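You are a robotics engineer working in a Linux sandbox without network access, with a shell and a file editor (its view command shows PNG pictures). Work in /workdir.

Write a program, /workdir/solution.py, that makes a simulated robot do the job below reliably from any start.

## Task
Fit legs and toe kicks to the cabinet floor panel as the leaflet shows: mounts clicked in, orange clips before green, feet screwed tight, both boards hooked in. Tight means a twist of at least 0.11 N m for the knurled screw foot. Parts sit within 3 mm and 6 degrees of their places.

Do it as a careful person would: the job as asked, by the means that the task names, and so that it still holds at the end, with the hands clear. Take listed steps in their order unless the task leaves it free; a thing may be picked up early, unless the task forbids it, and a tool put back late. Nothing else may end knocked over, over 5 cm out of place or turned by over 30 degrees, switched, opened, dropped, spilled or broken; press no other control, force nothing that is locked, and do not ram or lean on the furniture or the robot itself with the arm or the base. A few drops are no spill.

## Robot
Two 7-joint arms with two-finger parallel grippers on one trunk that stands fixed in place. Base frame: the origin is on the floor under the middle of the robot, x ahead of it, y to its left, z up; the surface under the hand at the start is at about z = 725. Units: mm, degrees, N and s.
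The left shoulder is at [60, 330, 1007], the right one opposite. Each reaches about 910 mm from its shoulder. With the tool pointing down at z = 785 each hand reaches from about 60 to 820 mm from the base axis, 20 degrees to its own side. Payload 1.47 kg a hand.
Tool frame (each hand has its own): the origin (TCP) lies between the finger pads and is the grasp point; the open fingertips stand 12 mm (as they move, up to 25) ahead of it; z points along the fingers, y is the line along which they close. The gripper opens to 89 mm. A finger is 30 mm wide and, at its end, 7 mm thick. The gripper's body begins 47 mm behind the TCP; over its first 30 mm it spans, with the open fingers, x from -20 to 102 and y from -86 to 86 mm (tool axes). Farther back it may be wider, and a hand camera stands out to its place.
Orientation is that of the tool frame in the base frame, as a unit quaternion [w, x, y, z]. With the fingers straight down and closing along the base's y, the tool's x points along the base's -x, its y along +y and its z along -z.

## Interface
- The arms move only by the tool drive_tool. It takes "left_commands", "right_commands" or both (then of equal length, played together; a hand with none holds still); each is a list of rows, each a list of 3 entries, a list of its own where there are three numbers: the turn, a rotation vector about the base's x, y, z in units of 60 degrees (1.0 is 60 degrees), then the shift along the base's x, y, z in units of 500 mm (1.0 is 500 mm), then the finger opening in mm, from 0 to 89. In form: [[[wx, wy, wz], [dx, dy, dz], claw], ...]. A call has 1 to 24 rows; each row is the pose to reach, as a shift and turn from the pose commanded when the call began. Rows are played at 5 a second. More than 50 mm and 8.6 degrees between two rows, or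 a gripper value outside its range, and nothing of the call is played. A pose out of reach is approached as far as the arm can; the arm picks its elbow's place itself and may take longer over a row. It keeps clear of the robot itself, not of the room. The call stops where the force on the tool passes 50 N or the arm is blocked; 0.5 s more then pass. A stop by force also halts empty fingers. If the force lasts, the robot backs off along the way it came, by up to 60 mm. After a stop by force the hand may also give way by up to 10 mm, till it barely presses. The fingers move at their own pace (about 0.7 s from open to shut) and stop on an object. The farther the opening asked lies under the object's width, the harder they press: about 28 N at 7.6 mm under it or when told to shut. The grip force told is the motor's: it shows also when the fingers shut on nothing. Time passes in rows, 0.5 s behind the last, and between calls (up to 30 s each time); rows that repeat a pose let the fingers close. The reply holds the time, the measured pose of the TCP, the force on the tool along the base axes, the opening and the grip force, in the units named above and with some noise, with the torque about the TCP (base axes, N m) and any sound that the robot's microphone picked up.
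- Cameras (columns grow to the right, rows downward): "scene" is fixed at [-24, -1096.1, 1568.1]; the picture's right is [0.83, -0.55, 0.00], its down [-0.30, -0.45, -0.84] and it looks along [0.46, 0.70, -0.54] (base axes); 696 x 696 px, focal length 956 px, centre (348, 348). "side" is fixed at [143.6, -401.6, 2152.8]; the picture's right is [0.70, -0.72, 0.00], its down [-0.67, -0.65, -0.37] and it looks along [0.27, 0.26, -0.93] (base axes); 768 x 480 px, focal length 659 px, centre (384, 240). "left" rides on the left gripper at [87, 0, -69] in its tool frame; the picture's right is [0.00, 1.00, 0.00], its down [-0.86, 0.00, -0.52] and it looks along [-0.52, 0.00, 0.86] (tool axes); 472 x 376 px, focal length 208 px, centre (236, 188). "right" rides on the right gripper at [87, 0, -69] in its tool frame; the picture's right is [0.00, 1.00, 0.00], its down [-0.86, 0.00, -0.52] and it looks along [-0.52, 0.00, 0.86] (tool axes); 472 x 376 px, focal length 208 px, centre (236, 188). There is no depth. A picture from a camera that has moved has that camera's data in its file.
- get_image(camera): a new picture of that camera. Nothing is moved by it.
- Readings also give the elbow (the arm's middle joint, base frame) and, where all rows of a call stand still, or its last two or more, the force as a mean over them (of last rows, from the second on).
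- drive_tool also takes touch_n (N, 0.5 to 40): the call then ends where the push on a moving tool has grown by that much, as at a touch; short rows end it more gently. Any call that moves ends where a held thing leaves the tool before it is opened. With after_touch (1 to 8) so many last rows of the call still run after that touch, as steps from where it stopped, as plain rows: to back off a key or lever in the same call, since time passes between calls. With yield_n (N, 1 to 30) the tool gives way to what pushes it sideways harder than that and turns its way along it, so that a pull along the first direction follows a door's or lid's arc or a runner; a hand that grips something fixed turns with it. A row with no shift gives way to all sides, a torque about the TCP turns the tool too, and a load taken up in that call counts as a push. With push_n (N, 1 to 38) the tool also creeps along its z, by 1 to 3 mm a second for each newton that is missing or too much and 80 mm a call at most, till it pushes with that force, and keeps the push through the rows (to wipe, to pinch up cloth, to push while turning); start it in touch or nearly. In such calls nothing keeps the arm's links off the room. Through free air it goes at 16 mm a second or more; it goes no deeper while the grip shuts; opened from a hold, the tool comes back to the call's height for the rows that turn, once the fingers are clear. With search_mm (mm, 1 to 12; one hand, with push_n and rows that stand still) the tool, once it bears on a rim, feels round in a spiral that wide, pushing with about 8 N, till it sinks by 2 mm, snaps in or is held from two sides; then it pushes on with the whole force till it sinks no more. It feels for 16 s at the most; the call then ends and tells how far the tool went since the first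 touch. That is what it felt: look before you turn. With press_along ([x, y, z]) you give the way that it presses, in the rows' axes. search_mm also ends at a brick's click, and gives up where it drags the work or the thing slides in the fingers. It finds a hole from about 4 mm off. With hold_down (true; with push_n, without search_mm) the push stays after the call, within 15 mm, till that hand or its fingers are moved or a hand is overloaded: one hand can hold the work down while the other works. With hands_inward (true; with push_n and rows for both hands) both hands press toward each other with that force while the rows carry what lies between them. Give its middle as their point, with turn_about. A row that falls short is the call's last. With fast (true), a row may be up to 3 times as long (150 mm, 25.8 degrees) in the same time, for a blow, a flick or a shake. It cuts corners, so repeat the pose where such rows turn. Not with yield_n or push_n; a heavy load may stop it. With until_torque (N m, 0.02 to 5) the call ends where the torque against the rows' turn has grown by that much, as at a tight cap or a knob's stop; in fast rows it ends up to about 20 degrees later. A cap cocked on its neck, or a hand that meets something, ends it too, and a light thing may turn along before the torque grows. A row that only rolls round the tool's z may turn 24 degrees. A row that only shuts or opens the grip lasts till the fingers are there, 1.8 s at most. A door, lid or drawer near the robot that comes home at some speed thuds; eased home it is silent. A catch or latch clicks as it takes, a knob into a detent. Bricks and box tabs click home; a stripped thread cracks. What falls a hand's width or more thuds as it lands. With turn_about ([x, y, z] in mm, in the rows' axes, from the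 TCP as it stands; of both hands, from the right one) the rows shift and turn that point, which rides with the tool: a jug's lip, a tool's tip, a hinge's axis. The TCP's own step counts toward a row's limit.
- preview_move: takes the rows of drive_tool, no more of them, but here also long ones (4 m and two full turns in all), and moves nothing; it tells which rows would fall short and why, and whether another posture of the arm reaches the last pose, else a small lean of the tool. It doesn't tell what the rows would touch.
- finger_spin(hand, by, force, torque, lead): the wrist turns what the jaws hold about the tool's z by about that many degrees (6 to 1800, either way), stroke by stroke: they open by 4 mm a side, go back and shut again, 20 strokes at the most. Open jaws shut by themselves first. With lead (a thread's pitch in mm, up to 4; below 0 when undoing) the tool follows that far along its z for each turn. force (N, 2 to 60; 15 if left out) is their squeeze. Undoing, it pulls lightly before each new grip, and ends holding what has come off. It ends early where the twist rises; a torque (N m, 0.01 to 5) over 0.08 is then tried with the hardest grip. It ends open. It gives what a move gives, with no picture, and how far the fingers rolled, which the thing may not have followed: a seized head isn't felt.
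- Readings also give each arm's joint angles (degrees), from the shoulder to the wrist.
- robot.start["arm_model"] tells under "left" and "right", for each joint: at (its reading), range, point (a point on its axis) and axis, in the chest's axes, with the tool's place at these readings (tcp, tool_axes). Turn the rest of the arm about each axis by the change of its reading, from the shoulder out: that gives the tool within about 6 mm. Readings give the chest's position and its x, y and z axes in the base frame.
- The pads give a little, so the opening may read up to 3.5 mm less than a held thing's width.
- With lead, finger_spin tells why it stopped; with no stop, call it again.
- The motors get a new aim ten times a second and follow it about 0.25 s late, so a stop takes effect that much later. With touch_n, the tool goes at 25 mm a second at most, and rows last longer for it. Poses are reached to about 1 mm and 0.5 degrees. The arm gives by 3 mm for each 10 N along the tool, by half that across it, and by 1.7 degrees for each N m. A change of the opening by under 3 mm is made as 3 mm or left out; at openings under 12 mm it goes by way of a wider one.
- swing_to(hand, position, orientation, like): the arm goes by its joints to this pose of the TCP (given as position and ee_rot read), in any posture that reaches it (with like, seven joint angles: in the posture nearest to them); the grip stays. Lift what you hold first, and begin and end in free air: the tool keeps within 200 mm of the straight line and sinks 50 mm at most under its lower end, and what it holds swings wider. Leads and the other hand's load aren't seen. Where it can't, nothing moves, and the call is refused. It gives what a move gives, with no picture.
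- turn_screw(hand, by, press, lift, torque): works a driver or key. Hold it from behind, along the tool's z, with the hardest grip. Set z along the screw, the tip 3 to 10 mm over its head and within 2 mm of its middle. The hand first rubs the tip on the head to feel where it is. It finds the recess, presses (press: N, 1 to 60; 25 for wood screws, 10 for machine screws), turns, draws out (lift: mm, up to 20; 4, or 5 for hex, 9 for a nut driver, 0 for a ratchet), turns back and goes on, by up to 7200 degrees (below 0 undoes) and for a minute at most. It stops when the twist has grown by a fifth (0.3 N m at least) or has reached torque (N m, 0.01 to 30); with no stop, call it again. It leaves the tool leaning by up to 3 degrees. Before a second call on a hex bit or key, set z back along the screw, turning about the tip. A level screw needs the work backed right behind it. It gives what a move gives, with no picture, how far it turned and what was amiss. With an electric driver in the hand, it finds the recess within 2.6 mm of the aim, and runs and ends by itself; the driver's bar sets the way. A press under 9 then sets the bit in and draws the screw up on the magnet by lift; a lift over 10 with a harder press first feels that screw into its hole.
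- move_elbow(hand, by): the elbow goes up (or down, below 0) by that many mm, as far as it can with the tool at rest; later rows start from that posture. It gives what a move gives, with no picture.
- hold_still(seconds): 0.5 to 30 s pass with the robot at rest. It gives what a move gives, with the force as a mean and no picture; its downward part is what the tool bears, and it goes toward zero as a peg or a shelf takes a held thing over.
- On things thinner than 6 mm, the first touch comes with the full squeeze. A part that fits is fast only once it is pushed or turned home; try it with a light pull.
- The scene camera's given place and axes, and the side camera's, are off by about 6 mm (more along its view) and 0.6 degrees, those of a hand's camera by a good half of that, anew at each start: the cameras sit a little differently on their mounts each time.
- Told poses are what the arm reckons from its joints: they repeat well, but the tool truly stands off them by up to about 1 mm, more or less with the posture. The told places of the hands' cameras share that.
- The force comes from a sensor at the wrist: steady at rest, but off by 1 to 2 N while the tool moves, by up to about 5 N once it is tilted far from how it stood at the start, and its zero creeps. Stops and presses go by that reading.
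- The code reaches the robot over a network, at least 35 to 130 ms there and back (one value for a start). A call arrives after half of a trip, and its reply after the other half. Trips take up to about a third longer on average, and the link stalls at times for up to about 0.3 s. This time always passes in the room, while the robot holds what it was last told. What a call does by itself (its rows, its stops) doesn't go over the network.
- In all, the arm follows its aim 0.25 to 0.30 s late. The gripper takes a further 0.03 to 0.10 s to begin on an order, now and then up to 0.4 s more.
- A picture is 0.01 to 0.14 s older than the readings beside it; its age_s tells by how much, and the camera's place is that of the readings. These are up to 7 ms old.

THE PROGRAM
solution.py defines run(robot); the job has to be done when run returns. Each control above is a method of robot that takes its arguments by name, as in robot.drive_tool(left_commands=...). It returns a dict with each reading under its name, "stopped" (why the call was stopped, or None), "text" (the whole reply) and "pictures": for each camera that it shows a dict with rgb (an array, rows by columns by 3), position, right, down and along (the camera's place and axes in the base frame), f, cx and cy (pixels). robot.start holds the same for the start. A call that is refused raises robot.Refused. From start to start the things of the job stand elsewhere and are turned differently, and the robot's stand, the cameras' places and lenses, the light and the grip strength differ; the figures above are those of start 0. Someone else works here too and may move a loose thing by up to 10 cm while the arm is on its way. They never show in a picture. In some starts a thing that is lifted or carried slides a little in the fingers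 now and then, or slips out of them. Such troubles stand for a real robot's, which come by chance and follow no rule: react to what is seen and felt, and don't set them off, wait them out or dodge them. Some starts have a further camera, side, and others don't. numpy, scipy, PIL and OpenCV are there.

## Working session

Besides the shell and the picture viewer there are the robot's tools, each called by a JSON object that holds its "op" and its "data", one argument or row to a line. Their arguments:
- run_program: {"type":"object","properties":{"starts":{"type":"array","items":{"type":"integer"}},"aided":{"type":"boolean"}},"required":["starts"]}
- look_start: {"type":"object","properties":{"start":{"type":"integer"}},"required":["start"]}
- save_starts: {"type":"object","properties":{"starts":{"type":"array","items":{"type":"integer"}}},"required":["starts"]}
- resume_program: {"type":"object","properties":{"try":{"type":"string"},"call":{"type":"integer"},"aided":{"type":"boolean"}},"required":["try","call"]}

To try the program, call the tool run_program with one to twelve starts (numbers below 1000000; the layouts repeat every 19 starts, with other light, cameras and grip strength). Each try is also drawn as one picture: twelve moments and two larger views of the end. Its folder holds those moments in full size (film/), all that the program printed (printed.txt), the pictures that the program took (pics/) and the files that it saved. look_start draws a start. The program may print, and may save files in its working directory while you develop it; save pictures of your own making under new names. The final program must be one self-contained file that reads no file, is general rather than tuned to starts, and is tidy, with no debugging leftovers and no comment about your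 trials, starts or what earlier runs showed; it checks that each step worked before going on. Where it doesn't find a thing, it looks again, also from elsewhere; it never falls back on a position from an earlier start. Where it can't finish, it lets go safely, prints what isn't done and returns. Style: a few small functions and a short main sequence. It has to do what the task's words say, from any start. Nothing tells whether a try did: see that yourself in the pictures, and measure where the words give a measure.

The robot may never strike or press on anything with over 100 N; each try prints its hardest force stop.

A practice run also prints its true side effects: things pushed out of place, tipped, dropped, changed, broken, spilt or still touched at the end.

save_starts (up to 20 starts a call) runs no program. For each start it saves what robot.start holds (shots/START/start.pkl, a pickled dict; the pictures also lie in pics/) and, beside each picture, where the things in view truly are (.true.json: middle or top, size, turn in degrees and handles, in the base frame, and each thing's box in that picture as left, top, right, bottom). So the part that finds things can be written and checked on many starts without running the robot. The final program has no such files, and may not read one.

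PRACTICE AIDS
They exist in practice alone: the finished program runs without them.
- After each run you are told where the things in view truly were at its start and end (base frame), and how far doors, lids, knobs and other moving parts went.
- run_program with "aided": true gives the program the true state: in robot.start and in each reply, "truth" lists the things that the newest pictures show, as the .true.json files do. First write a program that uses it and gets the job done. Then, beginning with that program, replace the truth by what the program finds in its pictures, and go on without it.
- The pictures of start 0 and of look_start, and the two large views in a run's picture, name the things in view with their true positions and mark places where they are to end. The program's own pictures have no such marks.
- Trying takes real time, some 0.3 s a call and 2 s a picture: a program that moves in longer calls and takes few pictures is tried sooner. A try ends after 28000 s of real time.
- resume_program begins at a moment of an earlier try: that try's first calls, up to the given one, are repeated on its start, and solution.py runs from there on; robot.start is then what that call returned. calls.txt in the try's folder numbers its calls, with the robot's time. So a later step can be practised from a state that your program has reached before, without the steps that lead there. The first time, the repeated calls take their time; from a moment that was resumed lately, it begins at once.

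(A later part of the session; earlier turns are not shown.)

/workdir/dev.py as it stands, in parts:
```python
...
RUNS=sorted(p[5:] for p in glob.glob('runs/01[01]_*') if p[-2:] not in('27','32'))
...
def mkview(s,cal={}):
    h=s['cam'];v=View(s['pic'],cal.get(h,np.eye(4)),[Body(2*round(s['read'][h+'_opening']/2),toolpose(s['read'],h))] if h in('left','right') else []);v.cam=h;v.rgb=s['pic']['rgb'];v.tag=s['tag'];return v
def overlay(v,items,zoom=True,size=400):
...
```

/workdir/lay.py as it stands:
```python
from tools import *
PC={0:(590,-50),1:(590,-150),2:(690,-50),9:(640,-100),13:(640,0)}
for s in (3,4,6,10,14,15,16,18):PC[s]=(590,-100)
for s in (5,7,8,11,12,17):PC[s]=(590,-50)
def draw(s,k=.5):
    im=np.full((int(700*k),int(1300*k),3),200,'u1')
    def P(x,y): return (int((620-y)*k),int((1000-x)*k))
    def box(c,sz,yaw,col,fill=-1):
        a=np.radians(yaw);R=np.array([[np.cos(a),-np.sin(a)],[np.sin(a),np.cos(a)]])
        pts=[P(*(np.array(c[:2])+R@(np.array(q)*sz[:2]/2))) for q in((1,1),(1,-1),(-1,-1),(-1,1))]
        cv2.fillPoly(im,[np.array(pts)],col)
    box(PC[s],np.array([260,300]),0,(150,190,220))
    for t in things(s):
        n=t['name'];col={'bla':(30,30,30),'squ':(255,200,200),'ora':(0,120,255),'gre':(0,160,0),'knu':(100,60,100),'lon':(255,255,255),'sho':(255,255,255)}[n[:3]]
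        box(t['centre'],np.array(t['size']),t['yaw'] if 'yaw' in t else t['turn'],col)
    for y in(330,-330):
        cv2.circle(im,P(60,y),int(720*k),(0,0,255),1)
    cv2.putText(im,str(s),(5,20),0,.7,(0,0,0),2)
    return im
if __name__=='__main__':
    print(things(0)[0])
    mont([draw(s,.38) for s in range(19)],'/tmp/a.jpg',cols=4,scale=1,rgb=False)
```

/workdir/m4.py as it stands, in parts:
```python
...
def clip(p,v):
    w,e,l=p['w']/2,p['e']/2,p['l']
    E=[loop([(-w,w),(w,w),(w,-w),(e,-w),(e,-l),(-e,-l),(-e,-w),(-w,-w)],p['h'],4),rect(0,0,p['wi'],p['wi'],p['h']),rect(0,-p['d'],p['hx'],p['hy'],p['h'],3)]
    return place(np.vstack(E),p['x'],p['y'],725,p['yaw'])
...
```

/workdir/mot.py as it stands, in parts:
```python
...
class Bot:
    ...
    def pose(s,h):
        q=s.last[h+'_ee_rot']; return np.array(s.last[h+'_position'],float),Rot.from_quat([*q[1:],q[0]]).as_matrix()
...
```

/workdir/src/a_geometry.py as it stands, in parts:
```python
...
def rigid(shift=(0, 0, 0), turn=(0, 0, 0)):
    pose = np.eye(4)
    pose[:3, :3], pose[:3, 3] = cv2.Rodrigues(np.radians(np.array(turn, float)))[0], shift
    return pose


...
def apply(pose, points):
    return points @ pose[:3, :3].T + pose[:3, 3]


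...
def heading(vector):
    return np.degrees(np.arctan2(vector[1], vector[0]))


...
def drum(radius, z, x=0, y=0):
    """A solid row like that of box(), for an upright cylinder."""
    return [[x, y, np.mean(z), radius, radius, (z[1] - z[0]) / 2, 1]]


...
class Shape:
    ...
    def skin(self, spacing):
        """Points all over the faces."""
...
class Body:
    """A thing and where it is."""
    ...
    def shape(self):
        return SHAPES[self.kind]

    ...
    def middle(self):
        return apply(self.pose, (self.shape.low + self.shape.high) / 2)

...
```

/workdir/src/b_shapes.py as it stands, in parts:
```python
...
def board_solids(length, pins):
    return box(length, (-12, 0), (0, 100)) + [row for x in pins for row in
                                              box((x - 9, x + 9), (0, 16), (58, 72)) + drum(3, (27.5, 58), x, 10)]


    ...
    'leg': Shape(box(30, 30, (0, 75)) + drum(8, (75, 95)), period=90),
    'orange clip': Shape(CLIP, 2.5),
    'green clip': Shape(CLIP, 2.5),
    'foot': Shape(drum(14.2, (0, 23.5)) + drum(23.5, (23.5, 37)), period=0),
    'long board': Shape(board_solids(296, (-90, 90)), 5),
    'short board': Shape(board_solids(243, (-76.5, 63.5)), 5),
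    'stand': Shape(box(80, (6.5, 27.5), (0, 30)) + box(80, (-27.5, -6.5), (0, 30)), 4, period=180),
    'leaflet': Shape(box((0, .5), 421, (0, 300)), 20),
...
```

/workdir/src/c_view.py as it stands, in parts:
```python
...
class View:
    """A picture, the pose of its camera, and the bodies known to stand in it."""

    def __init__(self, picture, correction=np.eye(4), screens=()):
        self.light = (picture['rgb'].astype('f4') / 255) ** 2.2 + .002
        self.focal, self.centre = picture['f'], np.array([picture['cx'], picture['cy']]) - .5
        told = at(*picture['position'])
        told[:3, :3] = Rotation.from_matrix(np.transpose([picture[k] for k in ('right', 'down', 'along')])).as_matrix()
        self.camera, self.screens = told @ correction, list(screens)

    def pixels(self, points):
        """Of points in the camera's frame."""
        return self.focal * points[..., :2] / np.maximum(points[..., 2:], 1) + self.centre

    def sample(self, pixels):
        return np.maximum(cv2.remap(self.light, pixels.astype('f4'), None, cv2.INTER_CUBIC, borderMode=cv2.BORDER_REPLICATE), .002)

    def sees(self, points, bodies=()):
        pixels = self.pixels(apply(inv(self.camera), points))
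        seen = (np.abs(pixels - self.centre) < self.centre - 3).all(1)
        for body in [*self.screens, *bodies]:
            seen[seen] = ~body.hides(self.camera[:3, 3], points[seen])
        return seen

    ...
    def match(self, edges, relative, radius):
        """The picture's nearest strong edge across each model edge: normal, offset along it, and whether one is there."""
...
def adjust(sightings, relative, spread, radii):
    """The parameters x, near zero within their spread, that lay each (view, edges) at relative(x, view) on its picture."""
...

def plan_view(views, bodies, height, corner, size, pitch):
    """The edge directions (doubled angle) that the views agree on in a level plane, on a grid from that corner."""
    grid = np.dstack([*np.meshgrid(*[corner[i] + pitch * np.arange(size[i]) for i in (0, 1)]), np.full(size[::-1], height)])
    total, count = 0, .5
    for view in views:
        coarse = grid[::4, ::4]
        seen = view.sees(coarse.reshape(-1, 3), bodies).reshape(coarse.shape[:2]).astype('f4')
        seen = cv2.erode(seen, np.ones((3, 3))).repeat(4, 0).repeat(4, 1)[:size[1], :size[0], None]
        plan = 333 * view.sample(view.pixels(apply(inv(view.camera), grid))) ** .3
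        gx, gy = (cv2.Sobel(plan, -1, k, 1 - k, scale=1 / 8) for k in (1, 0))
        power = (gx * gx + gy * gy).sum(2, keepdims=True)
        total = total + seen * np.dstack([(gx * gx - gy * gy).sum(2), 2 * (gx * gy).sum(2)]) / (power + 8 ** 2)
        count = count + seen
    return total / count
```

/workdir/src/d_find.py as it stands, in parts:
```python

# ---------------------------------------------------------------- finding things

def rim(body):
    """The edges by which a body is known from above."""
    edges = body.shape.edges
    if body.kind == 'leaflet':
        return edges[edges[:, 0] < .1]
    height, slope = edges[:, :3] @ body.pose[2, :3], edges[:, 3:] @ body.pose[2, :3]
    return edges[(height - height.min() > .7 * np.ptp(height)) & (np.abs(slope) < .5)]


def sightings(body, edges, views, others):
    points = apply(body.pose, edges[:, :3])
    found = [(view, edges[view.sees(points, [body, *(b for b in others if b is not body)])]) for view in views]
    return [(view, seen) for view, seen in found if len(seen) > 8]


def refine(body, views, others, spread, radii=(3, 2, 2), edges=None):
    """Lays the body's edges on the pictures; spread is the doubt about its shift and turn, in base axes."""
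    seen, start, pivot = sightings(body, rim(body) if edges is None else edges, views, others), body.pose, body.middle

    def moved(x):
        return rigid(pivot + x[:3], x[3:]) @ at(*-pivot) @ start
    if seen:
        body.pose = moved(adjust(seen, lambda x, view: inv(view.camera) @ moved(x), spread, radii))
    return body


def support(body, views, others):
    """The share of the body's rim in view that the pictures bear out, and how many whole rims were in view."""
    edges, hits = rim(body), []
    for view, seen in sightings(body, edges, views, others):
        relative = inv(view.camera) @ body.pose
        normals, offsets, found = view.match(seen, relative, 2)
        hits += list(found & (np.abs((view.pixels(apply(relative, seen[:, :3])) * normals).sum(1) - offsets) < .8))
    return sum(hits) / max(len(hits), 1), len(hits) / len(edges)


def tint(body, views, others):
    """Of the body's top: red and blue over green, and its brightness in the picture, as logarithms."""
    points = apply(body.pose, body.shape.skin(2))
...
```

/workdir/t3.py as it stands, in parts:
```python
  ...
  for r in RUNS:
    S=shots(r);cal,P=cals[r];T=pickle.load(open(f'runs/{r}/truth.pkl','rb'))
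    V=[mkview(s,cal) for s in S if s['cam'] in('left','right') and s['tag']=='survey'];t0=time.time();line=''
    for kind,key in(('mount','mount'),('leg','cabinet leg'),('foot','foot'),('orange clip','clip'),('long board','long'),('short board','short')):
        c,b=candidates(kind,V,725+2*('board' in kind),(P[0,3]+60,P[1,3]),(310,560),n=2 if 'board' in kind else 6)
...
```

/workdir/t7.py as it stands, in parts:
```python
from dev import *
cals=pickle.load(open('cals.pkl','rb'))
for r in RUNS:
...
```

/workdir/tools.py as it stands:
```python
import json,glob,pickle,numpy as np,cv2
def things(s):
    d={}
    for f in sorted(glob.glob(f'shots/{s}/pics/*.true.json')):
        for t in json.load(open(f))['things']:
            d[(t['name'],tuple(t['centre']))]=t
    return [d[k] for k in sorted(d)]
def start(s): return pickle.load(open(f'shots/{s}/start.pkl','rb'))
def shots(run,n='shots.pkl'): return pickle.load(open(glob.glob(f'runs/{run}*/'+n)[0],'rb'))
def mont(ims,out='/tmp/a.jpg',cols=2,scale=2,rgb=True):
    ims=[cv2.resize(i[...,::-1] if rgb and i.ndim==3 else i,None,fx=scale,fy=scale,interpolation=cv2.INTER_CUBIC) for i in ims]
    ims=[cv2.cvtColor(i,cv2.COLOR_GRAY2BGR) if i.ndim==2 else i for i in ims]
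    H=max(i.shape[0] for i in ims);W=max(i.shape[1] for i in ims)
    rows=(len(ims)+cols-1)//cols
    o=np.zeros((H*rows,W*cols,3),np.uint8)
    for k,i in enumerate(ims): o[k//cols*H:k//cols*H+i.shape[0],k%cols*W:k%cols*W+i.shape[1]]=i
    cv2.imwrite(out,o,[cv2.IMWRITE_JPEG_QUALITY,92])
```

```bash
cd /workdir; python3 - <<'E'
s=open('src/b_shapes.py').read()
s=s.replace('''    return box(length, (-12, 0), (0, 100)) + [row for x in pins for row in
                                              box((x - 9, x + 9), (0, 16), (58, 72)) + drum(3, (27.5, 58), x, 10)]''','''    return box(length, 12, (0, 100)) + [row for x in pins for row in
                                        box((x - 9, x + 9), (6, 22), (58, 72)) + drum(3, (27.5, 58), x, 16)]''')
s=s.replace("(6.5, 27.5), (0, 30)) + box(80, (-27.5, -6.5), (0, 30))","(6.5, 27.5), (0, 20)) + box(80, (-27.5, -6.5), (0, 20))")
s+='''COLOURS = {'panel': 'wood', 'stand': 'wood', 'mount': 'black', 'foot': 'black', 'orange clip': 'orange', 'green clip': 'green',
           'leg': 'white', 'long board': 'white', 'short board': 'white', 'leaflet': 'white'}
'''
open('src/b_shapes.py','w').write(s)
s=open('src/c_view.py').read()
s=s.replace('''    def __init__(self, picture, correction=np.eye(4), screens=()):
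        self.light = (picture['rgb'].astype('f4') / 255) ** 2.2 + .002
''','''    def __init__(self, picture, screens):
        self.light = (picture['rgb'].astype('f4') / 255) ** 2.2 + .002
        self.grey = np.full(3, np.median(self.light[..., 1]))
''').replace('''        told = at(*picture['position'])
        told[:3, :3] = Rotation.from_matrix(np.transpose([picture[k] for k in ('right', 'down', 'along')])).as_matrix()
        self.camera, self.screens = told @ correction, list(screens)
''','''        self.camera, self.screens = at(*picture['position']), screens
        self.camera[:3, :3] = Rotation.from_matrix(np.transpose([picture[k] for k in ('right', 'down', 'along')])).as_matrix()
''').replace('''    def sees(self''','''    def light_at(self, points):
        return self.sample(self.pixels(apply(inv(self.camera), points)))

    def shows(self, colour, light):
        red, green, blue = np.moveaxis(np.log(light / self.grey), -1, 0)
        plain = np.maximum(np.abs(red - blue), np.abs(red - green))
        return {'black': (plain < .4) & (green < -.3), 'white': (plain < .25) & (green > 0),
                'orange': (red - green > .6) & (red - blue > 1.3), 'green': (green - red > .3) & (green - blue > .2),
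                'wood': (red - blue > .2) & (green > .3)}[colour]

    def sees(self''')
s=s[:s.index('def plan_view')]+'''def plan_view(views, bodies, colour, grid):
    """What the views agree on over a level grid of points: the direction of edges (doubled angle), and that colour."""
    total, count, coarse = 0, .5, grid[::4, ::4]
    for view in views:
        seen = view.sees(coarse.reshape(-1, 3), bodies).reshape(coarse.shape[:2]).astype('f4')
        seen = cv2.resize(cv2.erode(seen, np.ones((2, 2))), grid.shape[1::-1])[..., None]
        light = view.light_at(grid)
        gx, gy = (cv2.Sobel(light ** .3, -1, k, 1 - k, scale=5) for k in (1, 0))
        xx, yy, xy = (cv2.transform(product, np.ones((1, 3))) for product in (gx * gx, gy * gy, gx * gy))
        total = total + seen * np.dstack([(xx - yy) / (xx + yy + 1), 2 * xy / (xx + yy + 1), view.shows(colour, light)])
        count = count + seen
    return cv2.GaussianBlur(total / count, (0, 0), .7)
'''
open('src/c_view.py','w').write(s)
open('src/d_find.py','w').write('''

# ---------------------------------------------------------------- finding things

def rim(body):
    """The edges by which a body is known from above."""
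    edges = body.shape.edges
    if body.kind == 'leaflet':
        return edges[edges[:, 0] < .1]
    height, slope = edges[:, :3] @ body.pose[2, :3], edges[:, 3:] @ body.pose[2, :3]
    return edges[(height - height.min() > .7 * np.ptp(height)) & (np.abs(slope) < .5)]


def top(body):
    """Points on the highest face of a body."""
    points = apply(body.pose, body.shape.skin(3))
    points = points[points[:, 2] > np.percentile(points[:, 2], 97) - 1]
    return points[::1 + len(points) // 300]


def without(bodies, *some):
    return [body for body in bodies if body not in some]


def sightings(body, edges, views, bodies):
    found = [(view, edges[view.sees(apply(body.pose, edges[:, :3]), [body, *without(bodies, body)])]) for view in views]
    return [(view, seen) for view, seen in found if len(seen) > 8]


def refine(body, views, bodies, spread, radii=(3, 2, 2), edges=None):
    """Lays the body's edges on the pictures; spread is the doubt about its shift and turn, in base axes."""
    seen, start, pivot = sightings(body, rim(body) if edges is None else edges, views, bodies), body.pose, body.middle

    def moved(x):
        return rigid(pivot + x[:3], x[3:]) @ at(*-pivot) @ start
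    if seen:
        body.pose = moved(adjust(seen, lambda x, view: inv(view.camera) @ moved(x), spread, radii))
    return body


def support(body, views, bodies):
    """How well the pictures bear out the body's rim, both ways, and its colour (0 to 1); None if they show too little of it."""
    edges, face, rows, tints = rim(body), top(body), np.zeros((0, 2)), []
    for view, seen in sightings(body, edges, views, bodies):
        relative = inv(view.camera) @ body.pose
        normals, offsets, found = view.match(seen, relative, 2)
        found &= np.abs((view.pixels(apply(relative, seen[:, :3])) * normals).sum(1) - offsets) < .9
        rows = np.r_[rows, np.c_[found, np.abs(seen[:, 3:] @ np.cross(body.pose[2, :3], edges[0, 3:])) > .5]]
        tints += list(view.shows(COLOURS[body.kind], view.light_at(face[None]))[0, view.sees(face, without(bodies, body))])
    body.dbg = [round(len(rows) / len(edges), 1)] + [round(rows[rows[:, 1] == way, 0].sum() / (3 + sum(rows[:, 1] == way)), 2) for way in (0, 1)] + [round(sum(tints) / (1 + len(tints)), 2)]
    if len(rows) > .3 * len(edges):
        return min(*[rows[rows[:, 1] == way, 0].sum() / (3 + sum(rows[:, 1] == way)) for way in (0, 1)], 2 * sum(tints) / (1 + len(tints)))


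def candidates(model, views, bodies, centre, reach, count, yaws=None, pitch=2.):
    """Copies of a body that rests over the origin, moved to where its rim and colour suit the pictures best."""
    edges, face = rim(model), top(model)
    points, tangents = np.r_[apply(model.pose, edges[:, :3]), face], edges[:, 3:] @ model.pose[:3, :3].T
    radius, (heights, level) = norm(points[:, :2], axis=1).max(), np.unique(points[:, 2].round(), return_inverse=True)
    pad = int(radius / pitch) + 2
    xs, ys = np.meshgrid(*[centre[k] + pitch * np.arange(-(reach[k] // pitch) - pad, reach[k] // pitch + pad + 1) for k in (0, 1)])
    field = np.dstack([plan_view(views, bodies, COLOURS[model.kind], np.dstack([xs, ys, 0 * xs + z])) for z in heights])
    best, turn = -1, 0
    for yaw in np.arange(*(yaws or (0, model.shape.period + .1)), np.degrees(1.5 * pitch / radius)):
        column, row = (apply(at(yaw=yaw), points)[:, :2] / pitch + pad).round().astype(int).T
        tx, ty, tz = apply(at(yaw=yaw), tangents).T
        template = np.zeros((2 * pad + 1, 2 * pad + 1, len(heights), 3), 'f4')
        np.add.at(template, (row, column, level), np.r_[np.c_[ty * ty - tx * tx, -2 * tx * ty, 0 * tz] / len(edges),
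                                                        np.tile([0, 0, .4 / len(face)], (len(face), 1))])
        score = cv2.matchTemplate(field, template.reshape(*template.shape[:2], -1), cv2.TM_CCORR)
        best, turn = np.maximum(best, score), np.where(score > best, yaw, turn)
    for _ in range(count):
        row, column = np.unravel_index(best.argmax(), best.shape)
        body = Body(model.kind, at(xs[0, column + pad], ys[row + pad, 0], 0, turn[row, column]) @ model.pose)
        body.sc = best.max()
        cv2.circle(best, (int(column), int(row)), int(20 / pitch), -1, -1)
        yield body
''')
s=open('dev.py').read()
s=s.replace("v=View(s['pic'],cal.get(h,np.eye(4)),[","v=View(s['pic'],[").replace("v.cam=h;","v.cam=h;v.camera=v.camera@cal.get(h,np.eye(4));v.grey=v.grey*cal.get(h+'g',1);")
open('dev.py','w').write(s)
E
cat > t6.py <<'E'
from dev import *
import sys
cals=pickle.load(open('cals.pkl','rb'))
for r in RUNS[int(sys.argv[1]):int(sys.argv[2])]:
    S=shots(r);cal,P=cals[r];T=pickle.load(open(f'runs/{r}/truth.pkl','rb'))
    for h in('left','right'):
        pts=top(Body('panel',P));L=np.vstack([v.light_at(pts[None])[0,v.sees(pts)] for v in [mkview(s,cal) for s in S if s['cam']==h]]);c=np.median(L/L[:,1:2],0);cal[h+'g']=c/[1.2,1,.78]
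    V=[mkview(s,cal) for s in S if s['cam'] in('left','right') and s['tag']=='survey'];known=[]
    print(r)
    for kind,key,n,m in(('long board','long',1,3),('short board','short',1,3),('leg','cabinet leg',4,6),('foot','foot',4,6),('mount','mount',4,6),('orange clip','orange',2,3),('green clip','green',2,3),('stand','kick',2,3)):
        t0=time.time();out=[]
        for b in candidates(Body(kind,at(z=725)),V,[k for k in known if 'board' in k.kind],P[:2,3]+[60,0],(310,540),m,pitch=3. if 'board' in kind else 2.):
            refine(b,V,known,[5,5,3 if 'board' in kind or kind=='stand' else 0,0,0,5],(4,3,2,2))
            s=support(b,V,known) or 0
            d,nm=min((np.hypot(*(b.middle[:2]-t['centre'][:2])),t['name']) for t in T)
            out.append((s,f"{b.sc*100:.0f}/{s*100:.0f}"+(f'*' if d<4 and key in nm else '-'+nm.split()[-1][:2] if d<25 else '?')+(str([float(x) for x in b.dbg]).replace(' ','').replace('0.','.') if (s<.6)==(len(out)<n) else '')+(f'z{b.pose[2,3]:.0f}' if 'board' in kind or kind=='stand' else ''),b))
        out.sort(key=lambda o:-o[0]);known+=[o[2] for o in out[:n]]
        print(' ',kind[:5],' '.join(o[1] for o in out),round(time.time()-t0,1))
    t0=time.time()
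    for b in candidates(Body('leaflet',rigid((0,0,725),(0,30,0))),V,[],P[:2,3]+[230,0],(80,150),2,(-15,15),4.):
        refine(b,V,known,[10,10,0,0,0,3],(6,4,3,2));support(b,V,known);print('  leaf',round(b.sc,2),np.array(b.dbg),(b.pose[:3,3]-P[:3,3]).round(),heading(b.pose[:,0]).round(1),round(time.time()-t0,1))
E
python3 t6.py 0 4 > /tmp/o1 & python3 t6.py 4 8 >/tmp/o2; wait; cat /tmp/o1 /tmp/o2
```

```text
010_start1
  long  68/63*[1.8,.99,.63,1.0]z723 70/49?[2.3,.85,.49,.88]z728 67/29-kiz728 7.1
  short 84/73*z728 75/66?[2.0,.97,.66,1.0]z723 72/38-kiz723 5.5
  leg 77/93* 75/80* 83/79* 77/74* 49/29? 47/29? 2.0
  foot 70/74? 57/65* 60/55?[4.6,.57,.55,.73] 56/54-mo 55/52-mo 57/38-mo[1.0,.5,.38,.68] 0.5
  mount 57/88* 68/80* 76/77* 85/73? 41/37? 37/3-cl 0.9
  orang 83/98* 62/0-cl[3.6,.99,.99,.0] 55/0-cl 4.9
  green 95/99* 86/96* 54/0-cl 5.1
  stand 85/94?z725 58/41?[5.0,.41,.62,.94]z723 56/19?z725 3.1
  leaf 0.36 [3.1  0.39 0.   0.73] [183.   6.   0.] -3.5 3.0
  leaf 0.34 [3.1  0.38 0.   0.69] [182. -14.   0.] -3.6 3.0
010_start2
  long  86/88*z728 82/42?z728 79/21?z728 6.8
  short 84/85*z729 71/51-kiz729 74/49-kiz729 6.6
  leg 84/78* 70/75* 72/70* 64/65* 44/27? 43/25? 2.7
  foot 80/81* 84/75? 79/72* 77/59*[2.7,.59,.81,.87] 55/52? 55/45-mo 0.7
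  mount 77/88? 74/82* 80/77* 44/51-fo 42/50-fo 46/49?[.6,.54,.55,.25] 1.2
  orang 97/99* 76/94* 62/0-cl 4.9
  green 93/98* 92/96* 64/0-cl 4.4
  stand 63/48?[6.0,.48,.59,.95]z723 62/47?z723 63/43?[3.6,.43,.58,.95]z723 2.6
  leaf 0.24 [3.   0.82 0.   0.  ] [197.  10.  -0.] -10.4 3.1
  leaf 0.2 [3.   0.72 0.   0.  ] [201.  26.  -0.] -10.2 3.1
010_start6
  long  62/77*[1.8,.97,.77,.98]z730 63/48?z730 64/19?[2.4,.7,.19,.74]z730 7.3
  short 76/66*z730 68/26-kiz730 66/24-kiz730 5.3
  leg 79/85* 73/78* 81/77* 44/28? 44/26?[3.6,.26,.29,.94] 44/9? 2.1
  foot 76/69* 55/66*[1.5,.66,.72,.66] 56/60-mo 62/55?[1.2,.55,.82,.68] 57/45*[1.0,.45,.59,.7] 60/42?[3.1,.42,.47,.74] 0.6
  mount 59/92* 78/92? 81/89* 41/52-fo 36/40? 65/0*[.3,.82,.64,.42] 1.2
  orang 93/99* 98/89* 65/47-cl 4.0
  green 89/94* 94/83* 63/0-cl 4.7
  stand 64/44?[5.2,.44,.61,.97]z724 63/43?[5.1,.43,.56,.97]z724 59/28?z725 2.3
  leaf 0.3 [3.1  0.26 0.   0.85] [156. -45.  -1.] 7.4 4.1
  leaf 0.3 [3.1  0.46 0.   0.72] [213. -37.  -1.] 7.6 4.2
010_start9
  long  79/77*z730 69/44-kiz730 72/15?z730 7.5
  short 82/84*z730 75/19?z730 73/11?z730 5.5
  leg 80/85* 68/78* 70/74* 45/25? 45/19?[3.2,.19,.24,1.0] 44/18? 2.5
  foot 85/72* 70/68* 86/65? 61/52-mo 65/50? 79/49*[1.8,.49,.74,.82] 0.6
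  mount 50/83* 70/82* 83/74? 77/69* 43/45-fo 43/36? 0.9
  orang 96/89* 66/86* 59/0-cl 4.1
  green 92/97* 91/84* 61/0-cl 4.5
  stand 63/46?[5.9,.46,.58,.95]z726 62/42?z726 63/37?[3.0,.37,.59,.95]z726 3.0
  leaf 0.27 [3.   0.55 0.   0.  ] [229.  44.  -3.] 3.9 3.4
  leaf 0.26 [2.9  0.3  0.   0.82] [147. 141.  -3.] -3.7 3.5
011_start19
  long  82/82*z730 77/24-kiz730 74/13?z730 6.4
  short 86/81*z729 74/49-kiz729 74/43-kiz729 5.0
  leg 74/88* 71/88* 71/88* 77/82* 46/11? 45/11? 2.4
  foot 69/80* 75/80? 91/74* 75/59*[1.5,.59,.73,.86] 58/58? 59/50-mo 0.6
  mount 80/90? 90/80* 83/76* 41/43? 48/38-fo 59/27*[1.0,.88,.27,.88] 1.4
  orang 65/95* 103/94* 57/54-cl 4.8
  green 89/95* 85/94* 68/0-cl 4.7
  stand 64/46?[6.0,.46,.6,.94]z724 63/44?[3.0,.44,.54,.95]z724 62/38?z724 3.2
  leaf 0.28 [3.1  0.66 0.   0.  ] [226. -24.  -1.] -1.2 3.0
  leaf 0.23 [3.1  0.58 0.   0.  ] [226. -47.  -1.] -1.2 3.1
011_start22
  long  78/91*z732 72/44-kiz732 68/27-kiz721 6.8
  short 77/68*z730 66/29-kiz730 63/26-kiz730 6.5
  leg 66/80* 80/74* 78/68* 45/29? 46/17? 47/15?[2.7,.45,.15,.99] 2.5
  foot 85/76? 86/64* 66/55*[1.5,.55,.72,.95] 60/54? 65/54*[1.0,.7,.54,.76] 57/49-mo 0.6
  mount 91/87* 80/73* 78/67? 70/62* 45/44? 46/39-fo 0.9
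  orang 98/98* 99/88* 60/51-cl 4.8
  green 90/97* 63/0-cl[4.9,.97,.88,.0] 62/0-cl 4.5
  stand 65/47?[6.0,.47,.47,.97]z724 63/38?[5.9,.38,.63,.98]z724 62/34?z724 3.2
  leaf 0.27 [3.1  0.61 0.   0.  ] [224.   9.  -1.] -2.1 4.2
  leaf 0.22 [3.1  0.25 0.   0.77] [147. 147.  -1.] -5.9 4.3
011_start23
  long  90/88*z726 81/43-kiz725 77/22?z726 8.0
  short 61/53*[1.7,.85,.53,.97]z720 55/47-kiz720 51/42-kiz721 5.6
  leg 77/91* 75/87* 78/86* 69/83* 40/24? 41/18? 2.4
  foot 73/67* 62/58-mo 68/56?[2.2,.64,.56,.71] 84/53*[5.2,.53,.61,.73] 67/45*[1.0,.45,.9,.86] 59/35? 0.7
  mount 70/92* 85/89? 63/83* 79/71* 44/36-fo 39/10-fo 1.2
  orang 98/91* 95/78* 65/53* 4.8
  green 83/86* 80/83* 64/0-cl 5.4
  stand 99/96?z728 95/63?z722 63/37?z724 3.0
  leaf 0.25 [2.9 0.7 0.  0. ] [226.  10.  -1.] -1.6 3.7
  leaf 0.21 [2.9  0.58 0.   0.  ] [226.  23.  -1.] -1.7 3.7
011_start24
  long  84/45-ki[2.9,.86,.45,.96]z728 78/35?z728 78/23?z728 7.6
  short 88/92*z725 77/51-kiz725 75/49-kiz725 5.8
  leg 63/88* 76/84* 77/81* 80/73* 42/22? 42/7? 2.3
  foot 81/76* 61/75?[1.2,.75,.81,.8] 78/71* 71/70* 61/53?[3.8,.61,.53,.73] 59/52-mo 0.7
  mount 79/95? 76/86* 63/78* 66/75* 46/57-fo 40/45-fo 1.2
  orang 97/99* 97/98* 64/0-cl 4.8
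  green 96/99* 93/95* 65/0-cl 4.6
  stand 102/95?z727 62/47?z723 63/30?[2.2,.7,.3,.88]z725 3.2
  leaf 0.27 [3.   0.81 0.   0.  ] [222. -71.  -0.] -2.8 4.2
  leaf 0.23 [3.   0.76 0.   0.  ] [221. -95.  -0.] -2.8 4.3
```

```bash
cd /workdir; cat > t8.py <<'E'
from dev import *
cals=pickle.load(open('cals.pkl','rb'));ims=[]
for r,g in(('010_start1',(213,1,0)),('010_start2',(197,10,-10.4)),('010_start6',(220,-40,4)),('011_start24',(222,-71,-2.8))):
    S=shots(r);cal,P=cals[r];V=[mkview(s,cal) for s in S if s['cam'] in('left','right') and s['tag']=='survey']
    L=at(P[0,3]+g[0],P[1,3]+g[1],725,g[2])@rigid(turn=(0,30,0))
    Z,Y=np.meshgrid(np.arange(360,-40,-2.),np.arange(270,-270,-2.),indexing='ij');G=apply(L,np.dstack([Y*0,Y,Z]))
    for v in V[2:6]:
        im=(v.light_at(G)**.45*255).clip(0,255).astype('u1');im[~v.sees(G.reshape(-1,3)).reshape(Y.shape)]=0
        cv2.rectangle(im,(30,30),(240,180),(255,0,0));ims.append(im)
mont(ims,cols=4,scale=1.5)
E
python3 t8.py
```

```text
(no output)
```

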